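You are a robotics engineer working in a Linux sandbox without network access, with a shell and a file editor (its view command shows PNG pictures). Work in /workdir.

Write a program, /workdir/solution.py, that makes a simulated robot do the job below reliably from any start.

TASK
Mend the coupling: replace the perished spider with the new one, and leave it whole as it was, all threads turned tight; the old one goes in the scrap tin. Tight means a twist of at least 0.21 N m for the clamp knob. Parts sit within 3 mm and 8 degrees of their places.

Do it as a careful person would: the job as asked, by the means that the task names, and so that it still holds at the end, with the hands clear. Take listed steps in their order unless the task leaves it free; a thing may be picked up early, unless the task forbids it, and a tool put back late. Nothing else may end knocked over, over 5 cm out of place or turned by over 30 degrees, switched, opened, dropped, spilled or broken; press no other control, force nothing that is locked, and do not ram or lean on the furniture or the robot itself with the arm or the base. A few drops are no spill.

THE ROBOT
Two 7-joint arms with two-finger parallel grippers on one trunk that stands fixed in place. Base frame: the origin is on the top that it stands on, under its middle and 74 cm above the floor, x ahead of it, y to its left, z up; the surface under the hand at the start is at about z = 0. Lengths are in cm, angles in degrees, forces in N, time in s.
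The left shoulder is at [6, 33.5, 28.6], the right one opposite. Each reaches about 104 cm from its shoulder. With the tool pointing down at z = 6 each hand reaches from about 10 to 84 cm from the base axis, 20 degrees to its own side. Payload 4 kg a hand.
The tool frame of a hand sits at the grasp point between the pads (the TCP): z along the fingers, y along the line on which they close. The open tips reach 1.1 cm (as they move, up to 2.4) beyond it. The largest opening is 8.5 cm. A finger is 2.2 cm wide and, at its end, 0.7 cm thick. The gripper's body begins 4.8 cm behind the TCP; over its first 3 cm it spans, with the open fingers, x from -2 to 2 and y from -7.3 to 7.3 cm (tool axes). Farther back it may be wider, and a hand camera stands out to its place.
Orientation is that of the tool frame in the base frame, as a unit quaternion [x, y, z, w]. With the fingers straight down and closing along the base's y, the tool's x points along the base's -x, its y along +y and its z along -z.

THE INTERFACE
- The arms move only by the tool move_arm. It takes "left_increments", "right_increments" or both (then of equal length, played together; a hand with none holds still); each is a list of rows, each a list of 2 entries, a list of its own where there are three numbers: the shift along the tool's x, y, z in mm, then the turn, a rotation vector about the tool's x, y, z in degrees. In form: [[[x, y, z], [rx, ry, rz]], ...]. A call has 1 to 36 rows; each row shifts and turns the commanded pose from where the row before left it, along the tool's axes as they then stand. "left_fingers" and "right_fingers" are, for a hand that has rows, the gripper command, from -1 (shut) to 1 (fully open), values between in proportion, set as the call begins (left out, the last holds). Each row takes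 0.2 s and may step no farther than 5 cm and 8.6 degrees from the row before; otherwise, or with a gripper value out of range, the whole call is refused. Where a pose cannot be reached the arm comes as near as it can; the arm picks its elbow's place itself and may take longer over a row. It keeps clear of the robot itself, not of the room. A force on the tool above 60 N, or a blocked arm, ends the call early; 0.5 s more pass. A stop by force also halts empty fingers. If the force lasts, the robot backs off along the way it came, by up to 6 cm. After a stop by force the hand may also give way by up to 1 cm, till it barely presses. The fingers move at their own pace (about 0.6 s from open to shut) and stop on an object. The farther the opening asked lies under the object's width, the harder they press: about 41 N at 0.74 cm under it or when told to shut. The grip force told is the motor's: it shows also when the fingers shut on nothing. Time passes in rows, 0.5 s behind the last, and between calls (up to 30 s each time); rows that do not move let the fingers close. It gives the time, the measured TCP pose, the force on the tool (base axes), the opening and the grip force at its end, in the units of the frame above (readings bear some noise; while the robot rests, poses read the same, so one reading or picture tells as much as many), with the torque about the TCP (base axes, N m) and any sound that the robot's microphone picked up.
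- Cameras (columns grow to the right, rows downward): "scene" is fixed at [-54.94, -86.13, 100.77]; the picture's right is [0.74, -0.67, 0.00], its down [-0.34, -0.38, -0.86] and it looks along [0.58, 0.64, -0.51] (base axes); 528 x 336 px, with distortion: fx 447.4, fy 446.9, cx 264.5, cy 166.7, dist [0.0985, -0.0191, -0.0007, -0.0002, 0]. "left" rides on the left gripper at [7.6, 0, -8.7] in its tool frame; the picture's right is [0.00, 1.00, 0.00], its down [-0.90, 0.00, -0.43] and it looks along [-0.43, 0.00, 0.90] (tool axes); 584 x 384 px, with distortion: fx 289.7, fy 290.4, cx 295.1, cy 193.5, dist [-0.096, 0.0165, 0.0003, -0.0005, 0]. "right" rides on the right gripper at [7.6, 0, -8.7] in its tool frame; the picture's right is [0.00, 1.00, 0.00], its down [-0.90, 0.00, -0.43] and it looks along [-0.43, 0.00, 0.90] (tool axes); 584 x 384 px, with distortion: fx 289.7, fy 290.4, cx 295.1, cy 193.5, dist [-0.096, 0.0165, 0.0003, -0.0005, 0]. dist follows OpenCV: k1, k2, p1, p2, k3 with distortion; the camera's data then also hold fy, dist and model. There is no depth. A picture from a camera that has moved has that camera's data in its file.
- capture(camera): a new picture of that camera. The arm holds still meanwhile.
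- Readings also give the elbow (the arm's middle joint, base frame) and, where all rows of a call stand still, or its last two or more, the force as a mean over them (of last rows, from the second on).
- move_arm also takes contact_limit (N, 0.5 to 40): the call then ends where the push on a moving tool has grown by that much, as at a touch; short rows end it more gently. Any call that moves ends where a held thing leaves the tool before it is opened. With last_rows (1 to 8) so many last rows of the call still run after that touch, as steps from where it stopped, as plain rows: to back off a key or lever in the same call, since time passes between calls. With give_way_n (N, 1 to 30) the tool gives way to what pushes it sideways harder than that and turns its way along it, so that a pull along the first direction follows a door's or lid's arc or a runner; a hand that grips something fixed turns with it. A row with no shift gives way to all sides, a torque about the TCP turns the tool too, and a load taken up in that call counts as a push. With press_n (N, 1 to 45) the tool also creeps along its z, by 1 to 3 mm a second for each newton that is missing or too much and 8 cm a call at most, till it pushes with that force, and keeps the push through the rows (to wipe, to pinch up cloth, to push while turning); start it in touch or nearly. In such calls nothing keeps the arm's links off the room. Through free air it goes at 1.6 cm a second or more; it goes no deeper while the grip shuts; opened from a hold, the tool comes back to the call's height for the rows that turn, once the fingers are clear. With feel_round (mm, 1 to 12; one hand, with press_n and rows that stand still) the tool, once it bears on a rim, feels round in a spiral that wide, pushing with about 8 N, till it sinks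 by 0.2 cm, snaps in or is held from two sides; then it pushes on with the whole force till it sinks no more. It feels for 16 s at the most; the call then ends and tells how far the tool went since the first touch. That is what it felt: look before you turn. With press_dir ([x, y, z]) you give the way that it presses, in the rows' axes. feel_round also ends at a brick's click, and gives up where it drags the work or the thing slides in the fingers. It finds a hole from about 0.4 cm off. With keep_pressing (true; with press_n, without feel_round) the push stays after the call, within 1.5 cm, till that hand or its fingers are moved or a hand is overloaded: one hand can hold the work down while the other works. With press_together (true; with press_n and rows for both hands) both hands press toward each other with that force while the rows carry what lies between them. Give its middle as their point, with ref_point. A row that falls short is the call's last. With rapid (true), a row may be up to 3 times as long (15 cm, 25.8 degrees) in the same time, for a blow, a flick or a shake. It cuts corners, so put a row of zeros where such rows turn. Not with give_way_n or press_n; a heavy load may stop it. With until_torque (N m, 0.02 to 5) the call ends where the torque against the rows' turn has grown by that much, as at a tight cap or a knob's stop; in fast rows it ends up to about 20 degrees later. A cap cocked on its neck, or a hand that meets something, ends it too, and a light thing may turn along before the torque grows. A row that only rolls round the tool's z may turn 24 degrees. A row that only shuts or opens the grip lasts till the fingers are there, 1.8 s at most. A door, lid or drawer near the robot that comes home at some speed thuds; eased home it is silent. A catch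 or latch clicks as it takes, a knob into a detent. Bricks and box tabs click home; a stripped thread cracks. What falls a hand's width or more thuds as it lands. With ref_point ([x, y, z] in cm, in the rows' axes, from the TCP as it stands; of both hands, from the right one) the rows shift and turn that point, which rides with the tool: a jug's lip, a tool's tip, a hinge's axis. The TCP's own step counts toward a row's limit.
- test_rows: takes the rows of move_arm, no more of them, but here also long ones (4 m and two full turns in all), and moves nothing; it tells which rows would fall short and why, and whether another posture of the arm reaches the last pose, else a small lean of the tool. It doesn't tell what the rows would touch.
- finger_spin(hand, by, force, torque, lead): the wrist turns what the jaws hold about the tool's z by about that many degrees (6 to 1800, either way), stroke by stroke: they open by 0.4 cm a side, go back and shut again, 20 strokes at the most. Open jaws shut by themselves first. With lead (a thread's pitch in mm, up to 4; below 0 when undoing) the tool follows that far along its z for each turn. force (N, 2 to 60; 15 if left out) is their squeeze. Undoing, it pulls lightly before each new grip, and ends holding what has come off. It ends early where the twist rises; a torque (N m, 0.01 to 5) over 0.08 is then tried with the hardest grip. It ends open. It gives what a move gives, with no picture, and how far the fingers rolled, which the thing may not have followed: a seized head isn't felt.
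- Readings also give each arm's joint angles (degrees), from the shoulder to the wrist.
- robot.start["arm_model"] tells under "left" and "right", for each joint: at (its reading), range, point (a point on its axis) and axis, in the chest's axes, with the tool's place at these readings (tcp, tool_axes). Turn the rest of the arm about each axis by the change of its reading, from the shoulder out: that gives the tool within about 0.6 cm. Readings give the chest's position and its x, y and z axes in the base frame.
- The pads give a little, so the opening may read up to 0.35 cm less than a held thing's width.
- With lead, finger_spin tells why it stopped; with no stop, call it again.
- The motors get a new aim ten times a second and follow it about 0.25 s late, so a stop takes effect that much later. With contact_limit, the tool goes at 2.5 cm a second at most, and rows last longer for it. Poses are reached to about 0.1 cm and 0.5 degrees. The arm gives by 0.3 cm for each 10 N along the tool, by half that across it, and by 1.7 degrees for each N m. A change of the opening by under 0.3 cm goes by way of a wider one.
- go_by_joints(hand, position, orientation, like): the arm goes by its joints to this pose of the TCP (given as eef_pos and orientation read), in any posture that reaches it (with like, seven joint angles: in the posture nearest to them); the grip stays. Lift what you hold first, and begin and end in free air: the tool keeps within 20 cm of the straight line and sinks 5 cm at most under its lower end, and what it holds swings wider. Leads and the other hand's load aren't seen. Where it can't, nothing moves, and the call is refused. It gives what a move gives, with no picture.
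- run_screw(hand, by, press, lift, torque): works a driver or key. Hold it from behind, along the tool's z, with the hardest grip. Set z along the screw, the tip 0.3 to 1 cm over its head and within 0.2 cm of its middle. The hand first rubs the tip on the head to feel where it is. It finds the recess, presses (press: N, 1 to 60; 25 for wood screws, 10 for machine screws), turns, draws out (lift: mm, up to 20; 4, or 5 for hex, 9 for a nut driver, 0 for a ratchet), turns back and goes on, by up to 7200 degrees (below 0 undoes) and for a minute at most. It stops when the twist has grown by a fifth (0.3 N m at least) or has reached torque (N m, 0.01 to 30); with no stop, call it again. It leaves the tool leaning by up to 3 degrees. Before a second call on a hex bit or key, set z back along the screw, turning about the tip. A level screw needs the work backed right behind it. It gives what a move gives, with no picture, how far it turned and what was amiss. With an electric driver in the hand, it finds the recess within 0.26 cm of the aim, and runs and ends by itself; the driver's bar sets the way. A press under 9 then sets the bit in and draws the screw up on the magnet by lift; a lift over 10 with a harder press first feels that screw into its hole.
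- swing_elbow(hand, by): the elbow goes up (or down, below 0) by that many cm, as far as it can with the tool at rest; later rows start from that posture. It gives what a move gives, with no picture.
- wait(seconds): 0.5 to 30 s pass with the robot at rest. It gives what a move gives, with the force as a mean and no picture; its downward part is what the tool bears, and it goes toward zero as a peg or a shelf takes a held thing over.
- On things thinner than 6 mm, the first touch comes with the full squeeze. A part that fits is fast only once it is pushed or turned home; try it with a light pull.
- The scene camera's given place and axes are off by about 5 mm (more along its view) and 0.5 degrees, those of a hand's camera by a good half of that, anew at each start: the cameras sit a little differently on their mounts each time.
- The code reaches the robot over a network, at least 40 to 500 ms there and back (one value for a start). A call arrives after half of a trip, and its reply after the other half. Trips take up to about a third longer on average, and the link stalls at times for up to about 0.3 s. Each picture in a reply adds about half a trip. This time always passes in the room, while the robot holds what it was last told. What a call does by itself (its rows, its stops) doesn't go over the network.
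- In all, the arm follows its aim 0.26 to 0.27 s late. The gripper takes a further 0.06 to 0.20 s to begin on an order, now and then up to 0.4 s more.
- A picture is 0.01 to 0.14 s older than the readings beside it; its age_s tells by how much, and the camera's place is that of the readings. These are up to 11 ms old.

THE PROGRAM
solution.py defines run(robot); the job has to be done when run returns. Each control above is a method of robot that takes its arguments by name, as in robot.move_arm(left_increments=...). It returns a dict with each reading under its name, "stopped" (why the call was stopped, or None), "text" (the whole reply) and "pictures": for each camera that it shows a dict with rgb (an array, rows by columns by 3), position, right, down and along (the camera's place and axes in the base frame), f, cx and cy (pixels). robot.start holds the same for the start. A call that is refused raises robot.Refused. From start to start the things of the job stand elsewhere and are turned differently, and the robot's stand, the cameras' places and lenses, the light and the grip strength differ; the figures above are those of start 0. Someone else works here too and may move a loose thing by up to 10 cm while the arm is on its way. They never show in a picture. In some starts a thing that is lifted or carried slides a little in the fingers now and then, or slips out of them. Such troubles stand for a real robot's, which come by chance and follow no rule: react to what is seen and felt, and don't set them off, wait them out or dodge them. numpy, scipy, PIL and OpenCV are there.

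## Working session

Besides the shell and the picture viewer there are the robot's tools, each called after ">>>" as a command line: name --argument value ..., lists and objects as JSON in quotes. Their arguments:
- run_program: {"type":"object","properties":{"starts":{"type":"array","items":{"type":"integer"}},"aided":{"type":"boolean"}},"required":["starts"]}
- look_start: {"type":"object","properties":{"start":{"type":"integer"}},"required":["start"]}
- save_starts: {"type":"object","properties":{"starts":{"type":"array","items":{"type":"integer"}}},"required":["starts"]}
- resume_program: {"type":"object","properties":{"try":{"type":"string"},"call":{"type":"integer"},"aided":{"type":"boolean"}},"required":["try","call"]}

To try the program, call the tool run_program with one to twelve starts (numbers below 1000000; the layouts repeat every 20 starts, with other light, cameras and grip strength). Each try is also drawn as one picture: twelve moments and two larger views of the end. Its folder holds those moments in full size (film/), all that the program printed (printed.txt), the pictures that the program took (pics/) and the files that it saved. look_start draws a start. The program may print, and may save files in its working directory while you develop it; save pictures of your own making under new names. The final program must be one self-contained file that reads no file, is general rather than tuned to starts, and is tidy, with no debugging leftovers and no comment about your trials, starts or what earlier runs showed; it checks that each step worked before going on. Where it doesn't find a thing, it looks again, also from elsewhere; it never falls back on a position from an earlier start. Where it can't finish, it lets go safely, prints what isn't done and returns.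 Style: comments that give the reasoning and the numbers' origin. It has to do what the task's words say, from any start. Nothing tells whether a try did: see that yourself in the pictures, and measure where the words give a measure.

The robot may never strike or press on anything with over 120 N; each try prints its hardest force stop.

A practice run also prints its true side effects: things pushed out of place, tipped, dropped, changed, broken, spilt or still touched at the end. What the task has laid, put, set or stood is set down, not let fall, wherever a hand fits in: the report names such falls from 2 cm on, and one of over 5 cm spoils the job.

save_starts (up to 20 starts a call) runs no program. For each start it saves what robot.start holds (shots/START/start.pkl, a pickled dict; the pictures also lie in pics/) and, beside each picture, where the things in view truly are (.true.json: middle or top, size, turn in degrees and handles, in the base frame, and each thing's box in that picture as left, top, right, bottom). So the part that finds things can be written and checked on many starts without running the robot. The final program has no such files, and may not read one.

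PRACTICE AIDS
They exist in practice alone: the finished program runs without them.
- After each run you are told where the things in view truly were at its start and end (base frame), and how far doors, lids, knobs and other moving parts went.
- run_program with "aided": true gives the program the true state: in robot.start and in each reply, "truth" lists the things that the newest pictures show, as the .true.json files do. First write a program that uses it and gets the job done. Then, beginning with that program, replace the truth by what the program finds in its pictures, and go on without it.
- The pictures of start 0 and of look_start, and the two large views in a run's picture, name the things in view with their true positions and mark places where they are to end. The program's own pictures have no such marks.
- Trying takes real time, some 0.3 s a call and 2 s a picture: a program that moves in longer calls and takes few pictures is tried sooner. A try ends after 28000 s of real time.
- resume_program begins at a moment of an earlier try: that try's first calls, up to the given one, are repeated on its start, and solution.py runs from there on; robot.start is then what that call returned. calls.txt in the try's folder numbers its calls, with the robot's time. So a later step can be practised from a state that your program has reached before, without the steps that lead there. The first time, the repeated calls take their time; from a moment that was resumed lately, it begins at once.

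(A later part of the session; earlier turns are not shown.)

>>> run_program --starts '[6,8,13,19,5,10,14,4]' --aided true

```text
start 6: the program ran to its end; ended at 57 s after 35 calls; force stops 0; side effects: none; picture: runs/006_start6/film.png
truly, at the start (base frame, cm): new spider middle [21.9, 13.7, 2.1], turned -88.0 degrees; pulley hub middle [29.5, 29.0, 11.3], turned -90.0 degrees; clamp knob middle [29.5, 29.0, 14.6], turned -90.0 degrees; perished spider middle [29.5, 29.0, 9.9], turned -90.0 degrees; cpl scrap top [38.0, 9.0, 1.8], turned -90.0 degrees; scrap tin middle [38.0, 9.0, 2.8], turned -90.0 degrees; lid middle [62.5, -8.0, 17.3], turned -90.0 degrees; coupling leaflet middle [57.1, 23.8, 13.3], turned -88.0 degrees; oil pump middle [29.5, 29.0, 7.8], turned -90.0 degrees; spray can middle [62.5, -8.0, 8.9], turned -90.0 degrees; coupling board middle [29.5, 29.0, 1.3], turned -90.0 degrees; ear defenders middle [56.5, -24.0, 4.1], turned -110.0 degrees
truly, at the end (base frame, cm): new spider middle [21.9, 13.7, 2.1], turned -88.0 degrees; pulley hub middle [29.5, 29.0, 11.3], turned -90.0 degrees; clamp knob middle [29.5, 29.0, 14.6], turned -90.0 degrees; perished spider middle [29.5, 29.0, 9.9], turned -90.0 degrees; cpl scrap top [38.0, 9.0, 1.8], turned -90.0 degrees; oil pump middle [29.5, 29.0, 7.8], turned -90.0 degrees; coupling board middle [29.5, 29.0, 1.3], turned -90.0 degrees; scrap tin middle [38.0, 9.0, 2.8], turned -90.0 degrees; coupling leaflet middle [57.1, 23.8, 13.3], turned -88.0 degrees; ear defenders middle [56.5, -24.0, 4.1], turned -110.0 degrees
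 -0.02 -0.02] w 8.52 0.0 q [ 0 -3 -5 96  0 87 -6] 
[17.7] l go | p [25.43 28.94 27.85] e [-0.07 -0.06  0.05] [ 0.23  0.   -0.11] f [ 0.6 -0.5  0.6] t [ 0.01 -0.01  0.  ] w 8.52 0.2 q [  1 -13  -8 123  -2  70  -8] 
[19.9] l wait | p [25.45 28.96 27.86] e [-0.05 -0.04  0.06] [ 0.23  0.11 -0.  ] f [0.5 0.3 0.3] t [ 0.    0.01 -0.01] w 8.52 0.0 q [  1 -13  -8 123  -2  70  -8] 
[22.5] l go | p [29.5  29.06 19.27] e [-0.    0.06 -0.03] [ 0.23  0.11 -0.11] f [ 0.6 -0.5  0.3] t [-0.02  0.01  0.03] w 8.52 0.0 q [  1   0  -8 130   0  50 -10] 
[24.6] l wait | p [29.5  29.07 19.28] e [-0.    0.07 -0.02] [ 0.23  0.11 -0.  ] f [-1.2  0.4 -0.2] t [ 0.   -0.01  0.05] w 8.52 0.0 q [  1   0  -8 130   0  50 -10] 
[29.1] l go | p [29.52 28.98 19.3 ] e [ 0.02 -0.02  0.  ] [ 0.16 -0.16 -0.08] f [ 0.9 -0.2 -0.4] t [-0.02  0.02 -0.01] w 8.52 0.0 q [  1   0  -9 130   0  49  80] 
[31.2] l wait | p [29.52 28.98 19.29] e [ 0.02 -0.02 -0.01] [ 0.16 -0.16  0.  ] f [-0.4  0.3  0.2] t [ 0.02  0.01 -0.01] w 8.52 0.0 q [  1   0  -9 130   0  49  80] 
[33.8] l go | p [35.56 24.02 20.78] e [ 0.06  0.02 -0.02] [-0.04  0.1  -0.35] f [ 0.2  0.1 -0.4] t [0.01 0.01 0.01] w 8.52 0.1 q [ -7   8  -4 122 -24  53 109] 
[35.9] l wait | p [35.52 24.02 20.87] e [0.02 0.02 0.07] [-0.04  0.1  -0.35] f [-0.1 -0.6  0.5] t [0.02 0.   0.01] w 8.52 0.1 q [ -7   8  -4 122 -24  54 109] 
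[40.4] l go | p [26.58 28.95 20.85] e [ 0.08 -0.05  0.05] [ 0.13 -0.04 -0.09] f [-0.2 -0.5  1. ] t [-0.03  0.   -0.02] w 8.52 0.1 q [-37 -28 -31 145 -25  41  23] 
[42.6] l wait | p [26.58 28.95 20.85] e [ 0.08 -0.05  0.05] [ 0.04 -0.04 -0.23] f [-0.3 -0.8 -0.6] t [ 0.   -0.01  0.  ] w 8.52 0.0 q [-37 -28 -31 145 -25  41  23] 
[47.1] l go | p [36.57 26.01 21.84] e [0.07 0.01 0.04] [ 0.16 -0.    0.16] f [ 0.7  0.2 -0.3] t [0.   0.03 0.02] w 8.52 0.1 q [-107  -37  -83  115  -38   74  -53] 
[49.1] l wait | p [36.55 25.99 21.85] e [ 0.05 -0.01  0.05] [ 0.08 -0.08 -0.  ] f [-0.9 -0.1  0. ] t [ 0.02 -0.01 -0.03] w 8.52 0.1 q [-107  -37  -83  115  -38   74  -53] 
[51.8] l go | p [29.48 29.03 19.25] e [-0.02  0.03 -0.05] [ 0.   -0.16 -0.  ] f [0.3 0.3 0.7] t [ 0.01  0.04 -0.04] w 8.52 0.0 q [-98 -33 -74 129 -35  65 -46] 
[53.9] l wait | p [29.51 29.03 19.25] e [ 0.01  0.03 -0.05] [ 0.08 -0.08 -0.  ] f [-0.1 -0.6  0.4] t [-0.03 -0.01  0.03] w 8.52 0.0 q [-99 -33 -74 129 -35  65 -46] 
[56.3] l go | p [29.51 28.99 27.31] e [ 0.01 -0.01  0.01] [ 0.08 -0.08 -0.  ] f [-0.4  0.2  0.6] t [0.   0.02 0.01] w 8.52 0.0 q [-90 -32 -60 118 -28  80 -51]

start 8: the program ran to its end; ended at 41 s after 35 calls; force stops 0; side effects: none; picture: runs/006_start8/film.png
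truly, at the start (base frame, cm): new spider middle [28.5, -38.2, 2.1], turned 76.0 degrees; pulley hub middle [34.5, -26.0, 11.3], turned -90.0 degrees; clamp knob middle [34.5, -26.0, 14.6], turned -90.0 degrees; perished spider middle [34.5, -26.0, 9.9], turned -90.0 degrees; cpl scrap top [38.5, -51.1, 1.8], turned 19.0 degrees; scrap tin middle [38.5, -51.1, 2.8], turned 19.0 degrees; oil pump middle [34.5, -26.0, 7.8], turned -90.0 degrees; coupling leaflet middle [61.9, -29.5, 13.3], turned -91.0 degrees; lid middle [67.5, -63.0, 17.3], turned -90.0 degrees; coupling board middle [34.5, -26.0, 1.3], turned -90.0 degrees
truly, at the end (base frame, cm): new spider middle [28.5, -38.2, 2.1], turned 76.0 degrees; pulley hub middle [34.5, -26.0, 11.3], turned -90.0 degrees; clamp knob middle [34.5, -26.0, 14.6], turned -90.0 degrees; perished spider middle [34.5, -26.0, 9.9], turned -90.0 degrees; cpl scrap top [38.5, -51.1, 1.8], turned 19.0 degrees; oil pump middle [34.5, -26.0, 7.8], turned -90.0 degrees; coupling board middle [34.5, -26.0, 1.3], turned -90.0 degrees; coupling leaflet middle [61.9, -29.5, 13.3], turned -91.0 degrees; flask cup middle [66.5, 32.0, 23.2], turned -90.0 degrees; scrap tin middle [38.5, -51.1, 2.8], turned 19.0 degrees; vacuum flask middle [66.5, 32.0, 12.7], turned -90.0 degrees
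6  0 87 -5] 
[15.2] r go | p [ 30.48 -25.88  27.56] e [-0.02  0.12 -0.24] [-0.11 -0.11  0.11] f [ 0.7 -0.1 -0.1] t [-0.01 -0.02  0.01] w 8.52 0.0 q [  6  -5  -9 117  -1  68 -15] 
[16.4] r wait | p [ 30.5  -25.9   27.58] e [-0.    0.1  -0.22] [-0.11 -0.11  0.11] f [-0.4  0.5  0.2] t [0.   0.   0.01] w 8.52 0.1 q [  6  -5  -9 117  -1  68 -15] 
[18.1] r go | p [ 34.47 -25.94  19.26] e [-0.03  0.06 -0.04] [-0.11 -0.    0.11] f [-0.4 -0.4  0.3] t [ 0.02 -0.02  0.01] w 8.52 0.0 q [  6   7  -8 122   2  50 -15] 
[19.2] r wait | p [ 34.46 -25.94  19.26] e [-0.04  0.06 -0.04] [-0.11 -0.11  0.11] f [-0.4 -0.1 -0.5] t [-0.02  0.04 -0.01] w 8.52 0.0 q [  6   7  -8 123   2  50 -15] 
[22.7] r go | p [ 34.48 -26.02  19.38] e [-0.02 -0.02  0.08] [ 0.   -0.32 -0.16] f [-1.1  0.1  0.3] t [ 0.02 -0.03 -0.02] w 8.52 0.0 q [  15    7    1  123    0   50 -103] 
[23.9] r wait | p [ 34.49 -26.02  19.37] e [-0.01 -0.02  0.07] [ 0.   -0.16 -0.  ] f [ 0.   0.1 -0.3] t [-0.04 -0.02  0.01] w 8.52 0.1 q [  15    7    1  123    0   50 -103] 
[25.6] r go | p [ 40.51 -30.97  20.8 ] e [0.01 0.03 0.  ] [ 0.04  0.08 -0.01] f [0.5 0.1 1.1] t [-0.05 -0.02  0.01] w 8.52 0.0 q [  23   16    4  111   20   61 -120] 
[26.7] r wait | p [ 40.5  -30.97  20.82] e [0.   0.03 0.02] [-0.11  0.07 -0.09] f [0.3 0.4 0.2] t [-0.03 -0.02 -0.01] w 8.52 0.0 q [  23   16    4  111   20   61 -120] 
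[30.4] r go | p [ 31.54 -25.95  20.88] e [0.04 0.05 0.08] [ 0.02  0.08 -0.11] f [0.9 0.6 0.9] t [-0.01  0.    0.07] w 8.52 0.0 q [ 28 -11   3 140  16  34 -38] 
[31.6] r wait | p [ 31.55 -25.96  20.87] e [0.05 0.04 0.07] [ 0.04  0.08 -0.23] f [ 0.  -0.2  0.9] t [-0.02  0.01  0.01] w 8.52 0.2 q [ 28 -11   3 140  16  34 -38] 
[35.3] r go | p [ 41.59 -28.98  21.99] e [0.09 0.02 0.19] [0.   0.16 0.16] f [-0.1  0.8 -0.6] t [ 0.03  0.01 -0.02] w 8.52 0.1 q [ 30  13  29 110  -7  58  92] 
[36.4] r wait | p [ 41.56 -28.97  21.97] e [0.06 0.03 0.17] [0.   0.16 0.16] f [0.5 0.1 0.1] t [ 0.02  0.01 -0.01] w 8.52 0.0 q [ 30  13  29 110  -7  58  92] 
[38.1] r go | p [ 34.52 -25.92  19.44] e [0.02 0.08 0.14] [-0.    0.16  0.16] f [ 0.4 -0.4  0.2] t [ 0.01 -0.03  0.01] w 8.52 0.0 q [ 36   7  25 123  -4  51  81] 
[39.3] r wait | p [ 34.51 -25.93  19.41] e [0.01 0.07 0.11] [-0.    0.16  0.16] f [-0.7  0.5  0.3] t [-0.02 -0.01 -0.02] w 8.52 0.1 q [ 36   7  25 123  -4  51  81] 
[40.8] r go | p [ 34.47 -25.95  27.51] e [-0.03  0.05  0.21] [-0.    0.16  0.16] f [ 0.  -0.5 -1.4] t [ 0.01  0.02 -0.02] w 8.52 0.0 q [ 37   0  24 113   0  67  77]

start 13: the program ran to its end; ended at 58 s after 35 calls; force stops 0; side effects: none; picture: runs/006_start13/film.png
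truly, at the start (base frame, cm): new spider middle [18.9, 25.0, 2.1], turned 99.0 degrees; pulley hub middle [29.5, 29.0, 11.3], turned -90.0 degrees; clamp knob middle [29.5, 29.0, 14.6], turned -90.0 degrees; perished spider middle [29.5, 29.0, 9.9], turned -90.0 degrees; cpl scrap top [38.0, 9.0, 1.8], turned -90.0 degrees; lid middle [62.5, -8.0, 17.3], turned -90.0 degrees; scrap tin middle [38.0, 9.0, 2.8], turned -90.0 degrees; spray can middle [62.5, -8.0, 8.9], turned -90.0 degrees; oil pump middle [29.5, 29.0, 7.8], turned -90.0 degrees; ear defenders middle [56.5, -24.0, 4.1], turned -110.0 degrees; coupling board middle [29.5, 29.0, 1.3], turned -90.0 degrees; coupling leaflet middle [57.2, 29.2, 13.3], turned -91.0 degrees
truly, at the end (base frame, cm): new spider middle [18.9, 25.0, 2.1], turned 99.0 degrees; pulley hub middle [29.5, 29.0, 11.3], turned -90.0 degrees; clamp knob middle [29.5, 29.0, 14.6], turned -90.0 degrees; perished spider middle [29.5, 29.0, 9.9], turned -90.0 degrees; cpl scrap top [38.0, 9.0, 1.8], turned -90.0 degrees; oil pump middle [29.5, 29.0, 7.8], turned -90.0 degrees; coupling board middle [29.5, 29.0, 1.3], turned -90.0 degrees; coupling leaflet middle [57.2, 29.2, 13.3], turned -91.0 degrees; scrap tin middle [38.0, 9.0, 2.8], turned -90.0 degrees; ear defenders middle [56.5, -24.0, 4.1], turned -110.0 degrees; lid middle [62.5, -8.0, 17.3], turned -90.0 degrees
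0.6 -0.3] t [-0.01  0.02  0.  ] w 8.51 0.1 q [36 -4 28 97  2 87 -8] 
[17.9] l go | p [25.56 29.06 27.9 ] e [0.06 0.06 0.1 ] [ 0.11 -0.11 -0.23] f [-0.6 -0.6  1. ] t [ 0.01  0.04 -0.02] w 8.51 0.1 q [ 41 -15  22 124   6  70 -21] 
[20.1] l wait | p [25.55 29.05 27.88] e [0.05 0.05 0.08] [ 0.11  0.   -0.23] f [0.3 0.5 0.2] t [-0.01  0.    0.02] w 8.51 0.0 q [ 41 -15  22 124   6  70 -21] 
[22.8] l go | p [29.53 28.94 19.3 ] e [ 0.03 -0.06 -0.  ] [ 0.11  0.11 -0.23] f [0.  0.7 0.3] t [0.   0.02 0.  ] w 8.51 0.0 q [ 38  -1  29 131   1  50 -10] 
[24.9] l wait | p [29.53 28.93 19.33] e [ 0.03 -0.07  0.03] [ 0.11  0.   -0.23] f [0.7 0.2 1.1] t [ 0.01 -0.04 -0.04] w 8.51 0.1 q [ 39  -1  29 131   1  50 -10] 
[29.3] l go | p [29.58 28.99 19.4 ] e [ 0.08 -0.01  0.1 ] [-0.08 -0.08  0.  ] f [-0.3 -0.2 -0.3] t [ 0.01 -0.01  0.  ] w 8.51 0.1 q [ 38  -1  28 131   0  50  80] 
[31.4] l wait | p [29.56 28.99 19.4 ] e [ 0.06 -0.01  0.1 ] [-0.08 -0.08  0.08] f [-0.5  0.  -0.6] t [-0.01  0.    0.01] w 8.51 0.2 q [ 38  -1  28 131   0  50  80] 
[34.1] l go | p [35.61 24.02 20.85] e [0.11 0.02 0.05] [ 0.3  -0.16  0.03] f [-0.4 -0.1 -0.2] t [ 0.03  0.01 -0.01] w 8.51 0.1 q [ 27   8  34 124 -29  56 115] 
[36.3] l wait | p [35.59 24.01 20.86] e [0.09 0.01 0.06] [ 0.21 -0.07  0.09] f [-0.3  0.4  0.2] t [-0.02  0.    0.  ] w 8.51 0.0 q [ 27   8  34 124 -29  56 115] 
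[40.9] l go | p [26.59 28.96 20.85] e [ 0.09 -0.04  0.05] [ 0.23 -0.04  0.04] f [-0.9  0.4 -0.3] t [-0.01  0.04 -0.03] w 8.51 0.0 q [-19 -24 -23 145 -13  37   5] 
[43.1] l wait | p [26.6  28.94 20.85] e [ 0.1  -0.06  0.05] [ 0.13 -0.04 -0.09] f [ 0.7 -0.2 -0.7] t [-0.02  0.01  0.02] w 8.51 0.0 q [-19 -24 -23 145 -13  37   5] 
[47.6] l go | p [36.63 25.97 21.9 ] e [ 0.13 -0.03  0.1 ] [-0.16  0.32  0.16] f [ 0.3  0.  -0.1] t [0.02 0.   0.01] w 8.51 0.0 q [-110  -23 -100  115  -25   64  -69] 
[49.7] l wait | p [36.63 25.98 21.9 ] e [ 0.13 -0.02  0.1 ] [-0.16  0.32 -0.  ] f [-0.4  0.2  0. ] t [0.02 0.03 0.03] w 8.51 0.1 q [-110  -23 -100  115  -25   64  -69] 
[52.4] l go | p [29.62 29.03 19.41] e [0.12 0.03 0.11] [-0.16  0.32 -0.  ] f [-0.2 -0.3  1.1] t [-0.01  0.   -0.03] w 8.51 0.0 q [-94 -15 -86 128 -18  54 -71] 
[54.4] l wait | p [29.62 29.03 19.41] e [0.12 0.03 0.11] [-0.16  0.32 -0.  ] f [0.4 0.6 0.3] t [0.03 0.02 0.01] w 8.51 0.0 q [-94 -15 -86 128 -18  54 -71] 
[56.9] l go | p [29.59 28.92 27.35] e [ 0.09 -0.08  0.05] [-0.16 -0.   -0.  ] f [ 0.2 -0.4 -0.6] t [ 0.05  0.01 -0.04] w 8.51 0.0 q [-73 -18 -61 118 -17  72 -72]

start 19: the program ran to its end; ended at 41 s after 35 calls; force stops 0; side effects: none; picture: runs/006_start19/film.png
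truly, at the start (base frame, cm): new spider middle [24.6, 1.5, 2.1], turned 62.0 degrees; pulley hub middle [29.5, 29.0, 11.3], turned -90.0 degrees; clamp knob middle [29.5, 29.0, 14.6], turned -90.0 degrees; perished spider middle [29.5, 29.0, 9.9], turned -90.0 degrees; cpl scrap top [38.0, 9.0, 1.8], turned -90.0 degrees; scrap tin middle [38.0, 9.0, 2.8], turned -90.0 degrees; lid middle [62.5, -8.0, 17.3], turned -90.0 degrees; oil pump middle [29.5, 29.0, 7.8], turned -90.0 degrees; spray can middle [62.5, -8.0, 8.9], turned -90.0 degrees; coupling leaflet middle [56.7, 31.9, 13.3], turned -90.0 degrees; coupling board middle [29.5, 29.0, 1.3], turned -90.0 degrees
truly, at the end (base frame, cm): new spider middle [24.6, 1.5, 2.1], turned 62.0 degrees; pulley hub middle [29.5, 29.0, 11.3], turned -90.0 degrees; clamp knob middle [29.5, 29.0, 14.6], turned -90.0 degrees; perished spider middle [29.5, 29.0, 9.9], turned -90.0 degrees; cpl scrap top [38.0, 9.0, 1.8], turned -90.0 degrees; oil pump middle [29.5, 29.0, 7.8], turned -90.0 degrees; coupling board middle [29.5, 29.0, 1.3], turned -90.0 degrees; coupling leaflet middle [56.7, 31.9, 13.3], turned -90.0 degrees; scrap tin middle [38.0, 9.0, 2.8], turned -90.0 degrees; ear defenders middle [56.5, -24.0, 4.1], turned -110.0 degrees
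2 -0.01  0.  ] w 8.5 0.0 q [18 -4 11 96  1 87 -7] 
[15.4] l go | p [25.49 28.99 27.77] e [-0.01 -0.01 -0.03] [ 0.34 -0.11 -0.23] f [-0.1  0.  -0.3] t [ 0.01 -0.01 -0.01] w 8.5 0.1 q [ 22 -14   7 124   2  70 -15] 
[16.6] l wait | p [25.51 28.99 27.79] e [ 0.01 -0.01 -0.01] [ 0.34  0.   -0.23] f [0.  0.7 0.8] t [ 0.    0.   -0.03] w 8.5 0.0 q [ 22 -14   7 124   2  70 -15] 
[18.4] l go | p [29.51 28.99 19.18] e [ 0.01 -0.01 -0.12] [ 0.34  0.11 -0.23] f [-0.1 -0.5 -0.6] t [-0.02  0.01  0.01] w 8.5 0.1 q [ 20   0  10 131   0  49 -10] 
[19.6] l wait | p [29.53 28.99 19.21] e [ 0.03 -0.01 -0.09] [ 0.23  0.   -0.23] f [-0.9  0.1  0. ] t [ 0.    0.   -0.03] w 8.5 0.0 q [ 20   0  10 131   0  49 -10] 
[23.0] l go | p [29.45 29.01 19.26] e [-0.05  0.01 -0.04] [ 0.16 -0.16 -0.32] f [ 0.2 -0.2  1.5] t [ 0.01  0.   -0.02] w 8.5 0.0 q [ 19   0  10 131   0  49  80] 
[24.2] l wait | p [29.45 29.01 19.26] e [-0.05  0.01 -0.04] [ 0.16 -0.16 -0.16] f [0.4 0.4 0.6] t [0.   0.01 0.  ] w 8.5 0.0 q [ 19   0  10 131   0  49  80] 
[25.9] l go | p [35.51 23.94 20.86] e [ 0.01 -0.06  0.06] [0.13 0.01 0.08] f [-0.2 -0.2  0.3] t [-0.01  0.02 -0.01] w 8.5 0.1 q [ 10   7  15 123 -27  55 111] 
[27.0] l wait | p [35.48 23.94 20.87] e [-0.02 -0.06  0.07] [ 0.13 -0.01 -0.08] f [-0.6 -0.4  0.3] t [-0.02  0.   -0.01] w 8.5 0.2 q [ 10   7  15 123 -27  55 111] 
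[31.0] l go | p [26.54 29.05 20.8 ] e [ 0.04  0.05 -0.  ] [-0.15 -0.04 -0.49] f [ 0.1  0.2 -0.6] t [0.03 0.01 0.  ] w 8.5 0.0 q [-56 -34 -36 145 -36  50  44] 
[32.2] l wait | p [26.53 29.06 20.8 ] e [ 0.03  0.06 -0.  ] [-0.28 -0.04 -0.4 ] f [ 0.7 -0.2 -1. ] t [0.02 0.03 0.01] w 8.5 0.1 q [-56 -34 -35 145 -36  50  44] 
[35.6] l go | p [36.56 26.03 21.81] e [0.06 0.03 0.01] [ 0.16 -0.   -0.32] f [ 0.8 -0.1 -0.4] t [0.   0.   0.01] w 8.5 0.1 q [-110  -51  -72  115  -47   87  -38] 
[36.8] l wait | p [36.55 26.02 21.81] e [0.05 0.02 0.01] [ 0.   -0.   -0.32] f [-0.2  0.4  0.5] t [-0.02  0.   -0.02] w 8.5 0.0 q [-110  -51  -72  115  -47   87  -38] 
[38.5] l go | p [29.54 28.96 19.34] e [ 0.04 -0.04  0.04] [-0.16 -0.   -0.16] f [-0.1  0.3 -0.5] t [0.03 0.   0.02] w 8.5 0.0 q [-106  -48  -65  129  -43   80  -29] 
[39.6] l wait | p [29.56 28.96 19.33] e [ 0.06 -0.04  0.03] [-0.    0.16 -0.32] f [-0.9  0.1  0.3] t [ 0.    0.04 -0.02] w 8.5 0.0 q [-106  -48  -65  129  -43   80  -29] 
[41.1] l go | p [29.49 28.95 27.3 ] e [-0.01 -0.05 -0.  ] [ 0.16  0.   -0.32] f [ 0.1  0.2 -0.1] t [-0.03 -0.04 -0.02] w 8.5 0.1 q [-101  -45  -55  118  -35   91  -35]

start 5: the program ran to its end; ended at 43 s after 35 calls; force stops 0; side effects: none; picture: runs/006_start5/film.png
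truly, at the start (base frame, cm): new spider middle [26.9, 1.3, 2.1], turned -49.0 degrees; pulley hub middle [29.5, 29.0, 11.3], turned -90.0 degrees; clamp knob middle [29.5, 29.0, 14.6], turned -90.0 degrees; perished spider middle [29.5, 29.0, 9.9], turned -90.0 degrees; cpl scrap top [38.0, 9.0, 1.8], turned -90.0 degrees; lid middle [62.5, -8.0, 17.3], turned -90.0 degrees; scrap tin middle [38.0, 9.0, 2.8], turned -90.0 degrees; spray can middle [62.5, -8.0, 8.9], turned -90.0 degrees; flask cup middle [61.5, 87.0, 23.2], turned -90.0 degrees; oil pump middle [29.5, 29.0, 7.8], turned -90.0 degrees; ear defenders middle [56.5, -24.0, 4.1], turned -110.0 degrees; coupling leaflet middle [56.7, 30.1, 13.3], turned -91.0 degrees; coupling board middle [29.5, 29.0, 1.3], turned -90.0 degrees; enamel mug middle [57.5, 76.0, 4.0], turned -140.0 degrees; vacuum flask middle [61.5, 87.0, 12.7], turned -90.0 degrees
truly, at the end (base frame, cm): new spider middle [26.9, 1.3, 2.1], turned -49.0 degrees; pulley hub middle [29.5, 29.0, 11.3], turned -90.0 degrees; clamp knob middle [29.5, 29.0, 14.6], turned -90.0 degrees; perished spider middle [29.5, 29.0, 9.9], turned -90.0 degrees; cpl scrap top [38.0, 9.0, 1.8], turned -90.0 degrees; oil pump middle [29.5, 29.0, 7.8], turned -90.0 degrees; coupling board middle [29.5, 29.0, 1.3], turned -90.0 degrees; coupling leaflet middle [56.7, 30.1, 13.3], turned -91.0 degrees; scrap tin middle [38.0, 9.0, 2.8], turned -90.0 degrees; ear defenders middle [56.5, -24.0, 4.1], turned -110.0 degrees; lid middle [62.5, -8.0, 17.3], turned -90.0 degrees
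3  5 96  1 87 -6] 
[15.7] l go | p [25.52 29.14 27.57] e [ 0.02  0.14 -0.23] [-0.11 -0.11 -0.  ] f [ 0.4  0.5 -1.1] t [ 0.03 -0.02  0.  ] w 8.54 0.0 q [ 12 -13   1 124   0  69 -11] 
[17.0] l wait | p [25.56 29.15 27.58] e [ 0.06  0.15 -0.22] [-0.11 -0.   -0.  ] f [ 0.4 -0.4  0.1] t [-0.02 -0.01  0.  ] w 8.54 0.1 q [ 12 -13   1 124   0  69 -11] 
[18.8] l go | p [29.47 28.91 18.98] e [-0.03 -0.09 -0.32] [-0.11  0.11 -0.  ] f [-0.7  0.6  0.4] t [ 0.03 -0.03  0.01] w 8.54 0.0 q [ 12   0   2 131   0  49  -9] 
[20.1] l wait | p [29.47 28.91 19.02] e [-0.03 -0.09 -0.28] [-0.11 -0.11 -0.  ] f [ 0.3 -0.4  0.9] t [-0.02 -0.03 -0.01] w 8.54 0.1 q [ 12   0   2 131   0  49  -9] 
[23.6] l go | p [29.49 28.92 19.19] e [-0.01 -0.08 -0.11] [-0.   -0.32  0.  ] f [-0.1 -0.3  0.7] t [ 0.03 -0.01  0.02] w 8.54 0.0 q [ 11   0   2 131   0  49  80] 
[24.9] l wait | p [29.49 28.92 19.19] e [-0.01 -0.08 -0.11] [-0.   -0.32  0.16] f [-0.3 -0.7  0.2] t [ 0.   -0.01  0.02] w 8.54 0.1 q [ 11   0   2 131   0  49  80] 
[26.9] l go | p [35.52 23.96 20.59] e [ 0.02 -0.04 -0.21] [-0.03  0.12 -0.27] f [ 0.3 -0.4  0.2] t [-0.03  0.    0.01] w 8.54 0.0 q [  3   8   6 123 -26  54 110] 
[28.2] l wait | p [35.5  23.94 20.61] e [-0.   -0.06 -0.19] [-0.03 -0.04 -0.24] f [-0.4 -0.6 -0.7] t [-0.01  0.01 -0.01] w 8.54 0.1 q [  3   8   6 123 -26  54 110] 
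[31.8] l go | p [26.52 28.94 20.82] e [ 0.02 -0.06  0.02] [ 0.23 -0.04  0.04] f [0.4 0.2 0.3] t [-0.03  0.01 -0.03] w 8.54 0.0 q [-39 -28 -32 145 -26  42  25] 
[33.1] l wait | p [26.53 28.93 20.82] e [ 0.03 -0.07  0.02] [ 0.13 -0.04 -0.09] f [ 0.2 -0.2  0.7] t [ 0.01 -0.01 -0.03] w 8.54 0.1 q [-39 -28 -32 145 -26  42  25] 
[36.7] l go | p [36.66 25.97 21.75] e [ 0.16 -0.03 -0.05] [ 0.08  0.08 -0.  ] f [-0.1  0.9 -0.2] t [ 0.    0.02 -0.03] w 8.54 0.0 q [-107  -38  -82  115  -39   75  -51] 
[37.9] l wait | p [36.64 25.97 21.76] e [ 0.14 -0.03 -0.04] [ 0.16 -0.   -0.16] f [ 1.1  0.2 -1.1] t [ 0.   -0.02  0.  ] w 8.54 0.0 q [-107  -38  -82  115  -39   75  -51] 
[39.7] l go | p [29.47 28.99 19.19] e [-0.03 -0.01 -0.11] [-0.    0.   -0.16] f [ 0.1 -0.2 -0.1] t [ 0.05  0.02 -0.03] w 8.54 0.0 q [-100  -35  -73  129  -36   67  -44] 
[40.9] l wait | p [29.5  28.99 19.2 ] e [ 0.   -0.01 -0.1 ] [ 0.16  0.   -0.16] f [ 0.1 -0.4  0.3] t [ 0.02 -0.01 -0.01] w 8.54 0.0 q [-100  -35  -73  129  -36   67  -44] 
[42.5] l go | p [29.62 29.12 27.29] e [ 0.12  0.12 -0.01] [ 0.16  0.   -0.16] f [-0.4  0.2 -0.1] t [0.   0.04 0.02] w 8.54 0.1 q [-91 -33 -60 118 -29  81 -50]

start 10: the program ran to its end; ended at 57 s after 35 calls; force stops 0; side effects: none; picture: runs/006_start10/film.png
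truly, at the start (base frame, cm): new spider middle [27.5, 1.3, 2.1], turned 81.0 degrees; pulley hub middle [29.5, 29.0, 11.3], turned -90.0 degrees; clamp knob middle [29.5, 29.0, 14.6], turned -90.0 degrees; perished spider middle [29.5, 29.0, 9.9], turned -90.0 degrees; cpl scrap top [38.0, 9.0, 1.8], turned -90.0 degrees; scrap tin middle [38.0, 9.0, 2.8], turned -90.0 degrees; lid middle [62.5, -8.0, 17.3], turned -90.0 degrees; coupling leaflet middle [57.4, 22.5, 13.3], turned -89.0 degrees; spray can middle [62.5, -8.0, 8.9], turned -90.0 degrees; oil pump middle [29.5, 29.0, 7.8], turned -90.0 degrees; coupling board middle [29.5, 29.0, 1.3], turned -90.0 degrees; ear defenders middle [56.5, -24.0, 4.1], turned -110.0 degrees
truly, at the end (base frame, cm): new spider middle [27.5, 1.3, 2.1], turned 81.0 degrees; pulley hub middle [29.5, 29.0, 11.3], turned -90.0 degrees; clamp knob middle [29.5, 29.0, 14.6], turned -90.0 degrees; perished spider middle [29.5, 29.0, 9.9], turned -90.0 degrees; cpl scrap top [38.0, 9.0, 1.8], turned -90.0 degrees; oil pump middle [29.5, 29.0, 7.8], turned -90.0 degrees; coupling board middle [29.5, 29.0, 1.3], turned -90.0 degrees; scrap tin middle [38.0, 9.0, 2.8], turned -90.0 degrees; coupling leaflet middle [57.4, 22.5, 13.3], turned -89.0 degrees; ear defenders middle [56.5, -24.0, 4.1], turned -110.0 degrees; lid middle [62.5, -8.0, 17.3], turned -90.0 degrees
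-29  -3 -32  96  -1  87  -4] 
[17.7] l go | p [25.56 29.01 27.72] e [ 0.06  0.01 -0.08] [ 0.11 -0.11  0.34] f [-0.5 -0.2 -0.3] t [ 0.   -0.01 -0.02] w 8.54 0.1 q [-32 -16 -32 123  -8  71   4] 
[19.8] l wait | p [25.59 29.02 27.74] e [ 0.09  0.02 -0.06] [ 0.11 -0.11  0.34] f [-0.3 -0.2 -0.9] t [-0.02  0.01  0.01] w 8.54 0.1 q [-32 -16 -32 122  -8  71   4] 
[22.5] l go | p [29.52 28.95 19.16] e [ 0.02 -0.05 -0.14] [ 0.11 -0.11  0.34] f [0.2 1.3 0.6] t [0.   0.   0.02] w 8.54 0.0 q [-30   1 -40 130   1  49 -11] 
[24.6] l wait | p [29.51 28.95 19.16] e [ 0.01 -0.05 -0.14] [ 0.11 -0.11  0.34] f [-0.4  0.  -0.1] t [-0.02 -0.01 -0.01] w 8.54 0.0 q [-30   1 -40 130   1  49 -11] 
[29.0] l go | p [29.5  28.9  19.12] e [ 0.   -0.1  -0.18] [ 0.   -0.16 -0.  ] f [-0.6  0.2  1.5] t [0.   0.   0.01] w 8.54 0.1 q [-31   1 -40 130   1  49  80] 
[31.1] l wait | p [29.5  28.9  19.12] e [ 0.   -0.1  -0.18] [ 0.   -0.16  0.08] f [-0.1 -0.7 -0.2] t [-0.03  0.01  0.  ] w 8.54 0.0 q [-31   1 -40 130   1  49  80] 
[33.7] l go | p [35.57 23.96 20.63] e [ 0.07 -0.04 -0.17] [-0.03  0.15 -0.11] f [ 0.3 -0.4  0.1] t [-0.02  0.01 -0.01] w 8.54 0.0 q [-42  12 -45 122 -15  50  97] 
[35.8] l wait | p [35.55 23.96 20.63] e [ 0.05 -0.04 -0.17] [ 0.13  0.15 -0.11] f [ 0.3 -0.1 -0.1] t [-0.01 -0.04  0.  ] w 8.54 0.1 q [-42  12 -45 122 -15  50  97] 
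[40.2] l go | p [26.52 28.93 20.74] e [ 0.02 -0.07 -0.06] [ 0.13 -0.15 -0.09] f [-0.2  0.6 -0.5] t [-0.04 -0.03  0.01] w 8.54 0.1 q [-62 -37 -37 145 -39  54  49] 
[42.3] l wait | p [26.52 28.93 20.74] e [ 0.02 -0.07 -0.06] [ 0.13 -0.04 -0.09] f [-0.6  0.5 -0.4] t [0.01 0.03 0.02] w 8.54 0.0 q [-62 -37 -37 145 -39  54  49] 
[46.7] l go | p [36.52 26.03 21.68] e [ 0.02  0.03 -0.12] [-0.16  0.32  0.16] f [ 0.5 -0.3 -0.6] t [ 0.02  0.01 -0.03] w 8.54 0.1 q [-112  -55  -69  115  -49   92  -35] 
[48.8] l wait | p [36.5  26.01 21.68] e [-0.    0.01 -0.12] [-0.16  0.32  0.08] f [ 0.5 -0.3 -0.2] t [0. 0. 0.] w 8.54 0.2 q [-112  -55  -68  115  -49   91  -35] 
[51.3] l go | p [29.46 28.98 19.21] e [-0.04 -0.02 -0.09] [-0.24  0.24  0.16] f [ 0.  -0.4  0.1] t [ 0.    0.01 -0.03] w 8.54 0.1 q [-109  -52  -63  129  -45   84  -25] 
[53.4] l wait | p [29.48 28.99 19.21] e [-0.02 -0.01 -0.09] [-0.16  0.32  0.16] f [-0.3 -0.4  0.2] t [ 0.03  0.01 -0.01] w 8.54 0.1 q [-109  -52  -63  129  -45   84  -25] 
[55.8] l go | p [29.56 29.08 27.23] e [ 0.06  0.08 -0.07] [-0.08  0.08  0.16] f [0.1 0.7 0.4] t [-0.01  0.02 -0.01] w 8.54 0.0 q [-105  -48  -54  118  -37   94  -30]

start 14: the program ran to its end; ended at 43 s after 35 calls; force stops 0; side effects: none; picture: runs/006_start14/film.png
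truly, at the start (base frame, cm): new spider middle [21.1, -33.2, 2.1], turned 103.0 degrees; pulley hub middle [29.5, -21.0, 11.3], turned -90.0 degrees; clamp knob middle [29.5, -21.0, 14.6], turned -90.0 degrees; perished spider middle [29.5, -21.0, 9.9], turned -90.0 degrees; cpl scrap top [35.3, -43.9, 1.8], turned 50.0 degrees; lid middle [62.5, -58.0, 17.3], turned -90.0 degrees; spray can middle [62.5, -58.0, 8.9], turned -90.0 degrees; scrap tin middle [35.3, -43.9, 2.8], turned 50.0 degrees; ear defenders middle [56.5, -74.0, 4.1], turned -110.0 degrees; coupling leaflet middle [56.8, -19.9, 13.3], turned -90.0 degrees
truly, at the end (base frame, cm): new spider middle [21.1, -33.2, 2.1], turned 103.0 degrees; pulley hub middle [29.5, -21.0, 11.3], turned -90.0 degrees; clamp knob middle [29.5, -21.0, 14.6], turned -90.0 degrees; perished spider middle [29.5, -21.0, 9.9], turned -90.0 degrees; cpl scrap top [35.3, -43.9, 1.8], turned 50.0 degrees; oil pump middle [29.5, -21.0, 7.8], turned -90.0 degrees; coupling board middle [29.5, -21.0, 1.3], turned -90.0 degrees; flask cup middle [61.5, 37.0, 23.2], turned -90.0 degrees; coupling leaflet middle [56.8, -19.9, 13.3], turned -90.0 degrees; scrap tin middle [35.3, -43.9, 2.8], turned 50.0 degrees; vacuum flask middle [61.5, 37.0, 12.7], turned -90.0 degrees; enamel mug middle [57.5, 26.0, 4.0], turned -140.0 degrees

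[16.0] r go | p [ 25.44 -20.99  27.77] e [-0.06  0.01 -0.03] [-0.23  0.11  0.23] f [1.  0.2 0.1] t [0.01 0.   0.01] w 8.54 0.1 q [ 28  -9  -3 120   0  69 -31] 
[17.2] r wait | p [ 25.48 -21.    27.81] e [-0.02 -0.    0.01] [-0.11  0.11  0.11] f [-0.1  0.1  0.2] t [ 0.03 -0.03 -0.02] w 8.54 0.0 q [ 28  -9  -3 120   0  69 -30] 
[19.0] r go | p [ 29.57 -21.04  19.16] e [ 0.07 -0.04 -0.14] [-0.11  0.23  0.11] f [-0.3  0.4  0.4] t [ 0.   -0.02  0.07] w 8.54 0.0 q [ 26   4  -1 127   0  50 -27] 
[20.3] r wait | p [ 29.58 -21.02  19.2 ] e [ 0.08 -0.02 -0.1 ] [-0.11  0.11  0.11] f [-0.7  0.3  0.8] t [ 0.04 -0.01 -0.01] w 8.54 0.0 q [ 26   4  -1 127   0  50 -27] 
[23.9] r go | p [ 29.52 -20.89  19.25] e [ 0.02  0.11 -0.05] [-0.   -0.16 -0.16] f [0.6 0.2 0.1] t [0.   0.   0.01] w 8.54 0.1 q [  30    3    3  127    0   49 -117] 
[25.2] r wait | p [ 29.51 -20.89  19.24] e [ 0.01  0.11 -0.06] [-0.   -0.16  0.  ] f [-1.3  0.4 -1.2] t [-0.03  0.    0.  ] w 8.54 0.0 q [  29    3    3  127    0   49 -117] 
[27.0] r go | p [ 35.54 -25.93  20.84] e [0.04 0.07 0.04] [ 0.05  0.07 -0.09] f [-0.4 -0.2  0.3] t [-0.05  0.03  0.02] w 8.54 0.1 q [  37   13    7  115   18   63 -129] 
[28.3] r wait | p [ 35.51 -25.93  20.84] e [0.01 0.07 0.04] [ 0.05 -0.09 -0.07] f [-0.1  0.5  0.1] t [-0.01  0.02 -0.02] w 8.54 0.1 q [  37   13    7  115   18   63 -129] 
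[31.9] r go | p [ 26.53 -21.02  20.85] e [ 0.03 -0.02  0.05] [-0.07 -0.04 -0.25] f [-0.3  0.  -0.3] t [0.02 0.01 0.03] w 8.54 0.0 q [ 48 -12  -2 141  24  40 -67] 
[33.2] r wait | p [ 26.55 -21.01  20.84] e [ 0.05 -0.01  0.04] [-0.07 -0.04 -0.25] f [0.7 0.4 0.2] t [-0.05 -0.03  0.  ] w 8.54 0.0 q [ 48 -12  -2 141  24  40 -67] 
[36.8] r go | p [ 36.63 -24.04  21.8 ] e [ 0.13 -0.04 -0.  ] [ 0.32  0.16 -0.  ] f [0.9 0.3 0.4] t [ 0.01 -0.01  0.03] w 8.54 0.0 q [131 -24  98 118  27  62  44] 
[38.1] r wait | p [ 36.61 -24.05  21.8 ] e [ 0.11 -0.05 -0.  ] [ 0.16 -0.   -0.  ] f [-0.8 -0.4 -0.5] t [-0.01  0.    0.  ] w 8.54 0.0 q [131 -24  98 118  27  62  44] 
[40.0] r go | p [ 29.55 -20.98  19.3 ] e [0.05 0.02 0.  ] [-0.08 -0.08 -0.08] f [-0.4  0.  -0.4] t [ 0.   -0.01  0.02] w 8.54 0.1 q [130 -17  91 129  22  53  38] 
[41.3] r wait | p [ 29.56 -20.97  19.3 ] e [0.06 0.03 0.  ] [-0.08  0.08 -0.08] f [-0.3 -0.1 -0.6] t [-0.01  0.   -0.02] w 8.54 0.0 q [130 -17  91 129  22  53  38] 
[42.9] r go | p [ 29.45 -21.04  27.29] e [-0.05 -0.04 -0.01] [ 0.08 -0.08 -0.08] f [-0.8  0.5  0.8] t [ 0.01 -0.03  0.01] w 8.54 0.0 q [111 -18  67 118  18  70  38]

start 4: the program ran to its end; ended at 43 s after 35 calls; force stops 0; side effects: none; picture: runs/006_start4/film.png
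truly, at the start (base frame, cm): new spider middle [39.1, 23.0, 2.1], turned 100.0 degrees; pulley hub middle [29.5, 29.0, 11.3], turned -90.0 degrees; clamp knob middle [29.5, 29.0, 14.6], turned -90.0 degrees; perished spider middle [29.5, 29.0, 9.9], turned -90.0 degrees; cpl scrap top [38.0, 9.0, 1.8], turned -90.0 degrees; lid middle [62.5, -8.0, 17.3], turned -90.0 degrees; flask cup middle [61.5, 87.0, 23.2], turned -90.0 degrees; spray can middle [62.5, -8.0, 8.9], turned -90.0 degrees; scrap tin middle [38.0, 9.0, 2.8], turned -90.0 degrees; enamel mug middle [57.5, 76.0, 4.0], turned -140.0 degrees; vacuum flask middle [61.5, 87.0, 12.7], turned -90.0 degrees; coupling leaflet middle [56.3, 39.2, 13.3], turned -90.0 degrees; ear defenders middle [56.5, -24.0, 4.1], turned -110.0 degrees
truly, at the end (base frame, cm): new spider middle [39.1, 23.0, 2.1], turned 100.0 degrees; pulley hub middle [29.5, 29.0, 11.3], turned -90.0 degrees; clamp knob middle [29.5, 29.0, 14.6], turned -90.0 degrees; perished spider middle [29.5, 29.0, 9.9], turned -90.0 degrees; cpl scrap top [38.0, 9.0, 1.8], turned -90.0 degrees; oil pump middle [29.5, 29.0, 7.8], turned -90.0 degrees; coupling board middle [29.5, 29.0, 1.3], turned -90.0 degrees; scrap tin middle [38.0, 9.0, 2.8], turned -90.0 degrees; coupling leaflet middle [56.3, 39.2, 13.3], turned -90.0 degrees; ear defenders middle [56.5, -24.0, 4.1], turned -110.0 degrees; lid middle [62.5, -8.0, 17.3], turned -90.0 degrees
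 t [-0.05  0.02 -0.01] w 8.49 0.0 q [-14  -3 -18  96  -1  87  -4] 
[15.8] l go | p [25.49 29.02 27.78] e [-0.01  0.02 -0.02] [ 0.   -0.11  0.11] f [-0.1  0.5  0.4] t [-0.03 -0.01  0.01] w 8.49 0.0 q [-16 -14 -20 123  -5  70  -2] 
[17.0] l wait | p [25.49 29.04 27.78] e [-0.01  0.04 -0.02] [ 0.   -0.11  0.11] f [0.2 0.3 0.1] t [-0.01  0.    0.  ] w 8.49 0.1 q [-16 -14 -20 123  -5  70  -2] 
[18.8] l go | p [29.51 28.94 19.27] e [ 0.01 -0.06 -0.03] [0.   0.   0.11] f [-0.8 -0.3  0.4] t [ 0.04 -0.02  0.01] w 8.49 0.0 q [-15   1 -24 130   0  50 -10] 
[20.1] l wait | p [29.51 28.96 19.29] e [ 0.01 -0.04 -0.01] [ 0.   -0.11  0.11] f [-0.5  0.4  0.1] t [-0.01 -0.02 -0.02] w 8.49 0.0 q [-15   1 -24 130   0  49 -10] 
[23.7] l go | p [29.47 29.06 19.33] e [-0.03  0.06  0.03] [0. 0. 0.] f [-0.1 -0.3  0. ] t [-0.04  0.02 -0.01] w 8.49 0.1 q [-14   0 -24 130   0  50  81] 
[25.0] l wait | p [29.47 29.06 19.32] e [-0.03  0.06  0.02] [0. 0. 0.] f [-0.5 -0.5 -0.2] t [0.02 0.   0.01] w 8.49 0.1 q [-14   0 -24 130   0  50  81] 
[26.8] l go | p [35.51 23.93 20.86] e [ 0.01 -0.07  0.06] [ 0.05  0.2  -0.28] f [-0.7 -0.9 -0.1] t [ 0.03 -0.03 -0.01] w 8.49 0.0 q [-21   9 -20 122 -21  52 105] 
[28.1] l wait | p [35.5  23.94 20.88] e [-0.   -0.06  0.08] [ 0.05  0.2  -0.28] f [ 0.2 -0.8  0.3] t [-0.01 -0.03  0.02] w 8.49 0.0 q [-21   9 -21 122 -21  52 105] 
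[31.6] l go | p [26.56 28.96 20.75] e [ 0.06 -0.04 -0.05] [ 0.02 -0.15 -0.11] f [-0.5  0.1 -0.4] t [ 0.02 -0.02 -0.01] w 8.49 0.0 q [-46 -30 -34 145 -31  44  32] 
[32.9] l wait | p [26.58 28.96 20.76] e [ 0.08 -0.04 -0.04] [ 0.04 -0.04 -0.23] f [-0.8  1.2  0.5] t [ 0.02 -0.01 -0.01] w 8.49 0.1 q [-46 -30 -34 145 -30  44  32] 
[36.5] l go | p [36.51 26.01 21.86] e [0.01 0.01 0.06] [ 0.    0.16 -0.16] f [-0.8 -0.5 -0.5] t [0. 0. 0.] w 8.49 0.1 q [-108  -43  -78  115  -43   80  -46] 
[37.8] l wait | p [36.52 26.02 21.86] e [0.02 0.02 0.06] [ 0.    0.16 -0.32] f [0.5 0.  0.3] t [0.   0.02 0.01] w 8.49 0.1 q [-108  -43  -78  115  -43   80  -46] 
[39.6] l go | p [29.46 28.95 19.32] e [-0.04 -0.05  0.02] [-0.    0.16 -0.32] f [ 0.7 -0.4  1. ] t [0.02 0.   0.01] w 8.49 0.0 q [-102  -40  -70  129  -39   72  -38] 
[40.9] l wait | p [29.48 28.96 19.33] e [-0.02 -0.04  0.03] [-0.    0.16 -0.32] f [-0.2 -0.1 -0.5] t [0.02 0.01 0.01] w 8.49 0.2 q [-102  -40  -70  129  -39   72  -38] 
[42.5] l go | p [29.58 29.1  27.14] e [ 0.08  0.1  -0.16] [ 0.08  0.08 -0.32] f [-0.2  0.2 -0.5] t [-0.01  0.01 -0.02] w 8.49 0.0 q [-96 -38 -59 118 -32  85 -43]
```

```bash
cd /workdir; for d in runs/006*; do echo $d $(stat -c '%y' $d/solution.py $d/s0.pkl $d/s1.pkl | cut -c12-19); done; cut -c1-200 runs/006*start8/printed.txt
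```

```text
runs/006_start10 18:16:28 18:16:51 18:17:55
runs/006_start13 18:16:59 18:17:19 18:18:12
runs/006_start14 18:17:00 18:17:19 18:18:03
runs/006_start19 18:16:29 18:16:50 18:17:42
runs/006_start4 18:16:28 18:16:49 18:17:42
runs/006_start5 18:17:01 18:17:19 18:18:02
runs/006_start6 18:16:28 18:16:51 18:17:53
runs/006_start8 18:17:00 18:17:18 18:18:00
[3.4] l go | p [40.34 12.04 37.87] e [ 0.04 -0.02 -0.04] [-0.16  0.    0.22] f [ 0.7  0.3 -0.6] t [ 0.03 -0.02 -0.02] w 8.51 0.1 q [55 12 31 80 -7 89 66] 
[6.8] l go | p [35.   29.99 38.03] e [ 0.   -0.01  0.03] [-0.23 -0.11 -0.  ] f [0.  0.6 0.4] t [-0.01  0.    0.01] w 8.51 0.1 q [ 52  -6  42  97   4  87 -10] 
[10.2] r go | p [ 34.6  -41.22  38.67] e [0.05 0.08 0.06] [-0.24  0.08  0.08] f [ 0.5  0.7 -0.1] t [ 0.02 -0.02 -0.02] w 8.52 0.1 q [-10  -2   6  94   0  88 -74] 
[13.5] r go | p [ 34.91 -29.99  38.06] e [-0.09  0.01  0.06] [-0.11 -0.11  0.23] f [-0.1 -0.1 -0.4] t [-0.04  0.04 -0.01] w 8.52 0.1 q [ 3 -3 -3 96  0 87 -5] 
[15.2] r go | p [ 30.48 -25.88  27.56] e [-0.02  0.12 -0.24] [-0.11 -0.11  0.11] f [ 0.7 -0.1 -0.1] t [-0.01 -0.02  0.01] w 8.52 0.0 q [  6  -5  -9 117  -1  68 -15] 
[16.4] r wait | p [ 30.5  -25.9   27.58] e [-0.    0.1  -0.22] [-0.11 -0.11  0.11] f [-0.4  0.5  0.2] t [0.   0.   0.01] w 8.52 0.1 q [  6  -5  -9 117  -1  68 -15] 
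[18.1] r go | p [ 34.47 -25.94  19.26] e [-0.03  0.06 -0.04] [-0.11 -0.    0.11] f [-0.4 -0.4  0.3] t [ 0.02 -0.02  0.01] w 8.52 0.0 q [  6   7  -8 122   2  50 -15] 
[19.2] r wait | p [ 34.46 -25.94  19.26] e [-0.04  0.06 -0.04] [-0.11 -0.11  0.11] f [-0.4 -0.1 -0.5] t [-0.02  0.04 -0.01] w 8.52 0.0 q [  6   7  -8 123   2  50 -15] 
[22.7] r go | p [ 34.48 -26.02  19.38] e [-0.02 -0.02  0.08] [ 0.   -0.32 -0.16] f [-1.1  0.1  0.3] t [ 0.02 -0.03 -0.02] w 8.52 0.0 q [  15    7    1  123    0   50 -103] 
[23.9] r wait | p [ 34.49 -26.02  19.37] e [-0.01 -0.02  0.07] [ 0.   -0.16 -0.  ] f [ 0.   0.1 -0.3] t [-0.04 -0.02  0.01] w 8.52 0.1 q [  15    7    1  123    0   50 -103] 
[25.6] r go | p [ 40.51 -30.97  20.8 ] e [0.01 0.03 0.  ] [ 0.04  0.08 -0.01] f [0.5 0.1 1.1] t [-0.05 -0.02  0.01] w 8.52 0.0 q [  23   16    4  111   20   61 -120] 
[26.7] r wait | p [ 40.5  -30.97  20.82] e [0.   0.03 0.02] [-0.11  0.07 -0.09] f [0.3 0.4 0.2] t [-0.03 -0.02 -0.01] w 8.52 0.0 q [  23   16    4  111   20   61 -120] 
[30.4] r go | p [ 31.54 -25.95  20.88] e [0.04 0.05 0.08] [ 0.02  0.08 -0.11] f [0.9 0.6 0.9] t [-0.01  0.    0.07] w 8.52 0.0 q [ 28 -11   3 140  16  34 -38] 
[31.6] r wait | p [ 31.55 -25.96  20.87] e [0.05 0.04 0.07] [ 0.04  0.08 -0.23] f [ 0.  -0.2  0.9] t [-0.02  0.01  0.01] w 8.52 0.2 q [ 28 -11   3 140  16  34 -38] 
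[35.3] r go | p [ 41.59 -28.98  21.99] e [0.09 0.02 0.19] [0.   0.16 0.16] f [-0.1  0.8 -0.6] t [ 0.03  0.01 -0.02] w 8.52 0.1 q [ 30  13  29 110  -7  58  92] 
[36.4] r wait | p [ 41.56 -28.97  21.97] e [0.06 0.03 0.17] [0.   0.16 0.16] f [0.5 0.1 0.1] t [ 0.02  0.01 -0.01] w 8.52 0.0 q [ 30  13  29 110  -7  58  92] 
[38.1] r go | p [ 34.52 -25.92  19.44] e [0.02 0.08 0.14] [-0.    0.16  0.16] f [ 0.4 -0.4  0.2] t [ 0.01 -0.03  0.01] w 8.52 0.0 q [ 36   7  25 123  -4  51  81] 
[39.3] r wait | p [ 34.51 -25.93  19.41] e [0.01 0.07 0.11] [-0.    0.16  0.16] f [-0.7  0.5  0.3] t [-0.02 -0.01 -0.02] w 8.52 0.1 q [ 36   7  25 123  -4  51  81] 
[40.8] r go | p [ 34.47 -25.95  27.51] e [-0.03  0.05  0.21] [-0.    0.16  0.16] f [ 0.  -0.5 -1.4] t [ 0.01  0.02 -0.02] w 8.52 0.0 q [ 37   0  24 113   0  67  77] 
```

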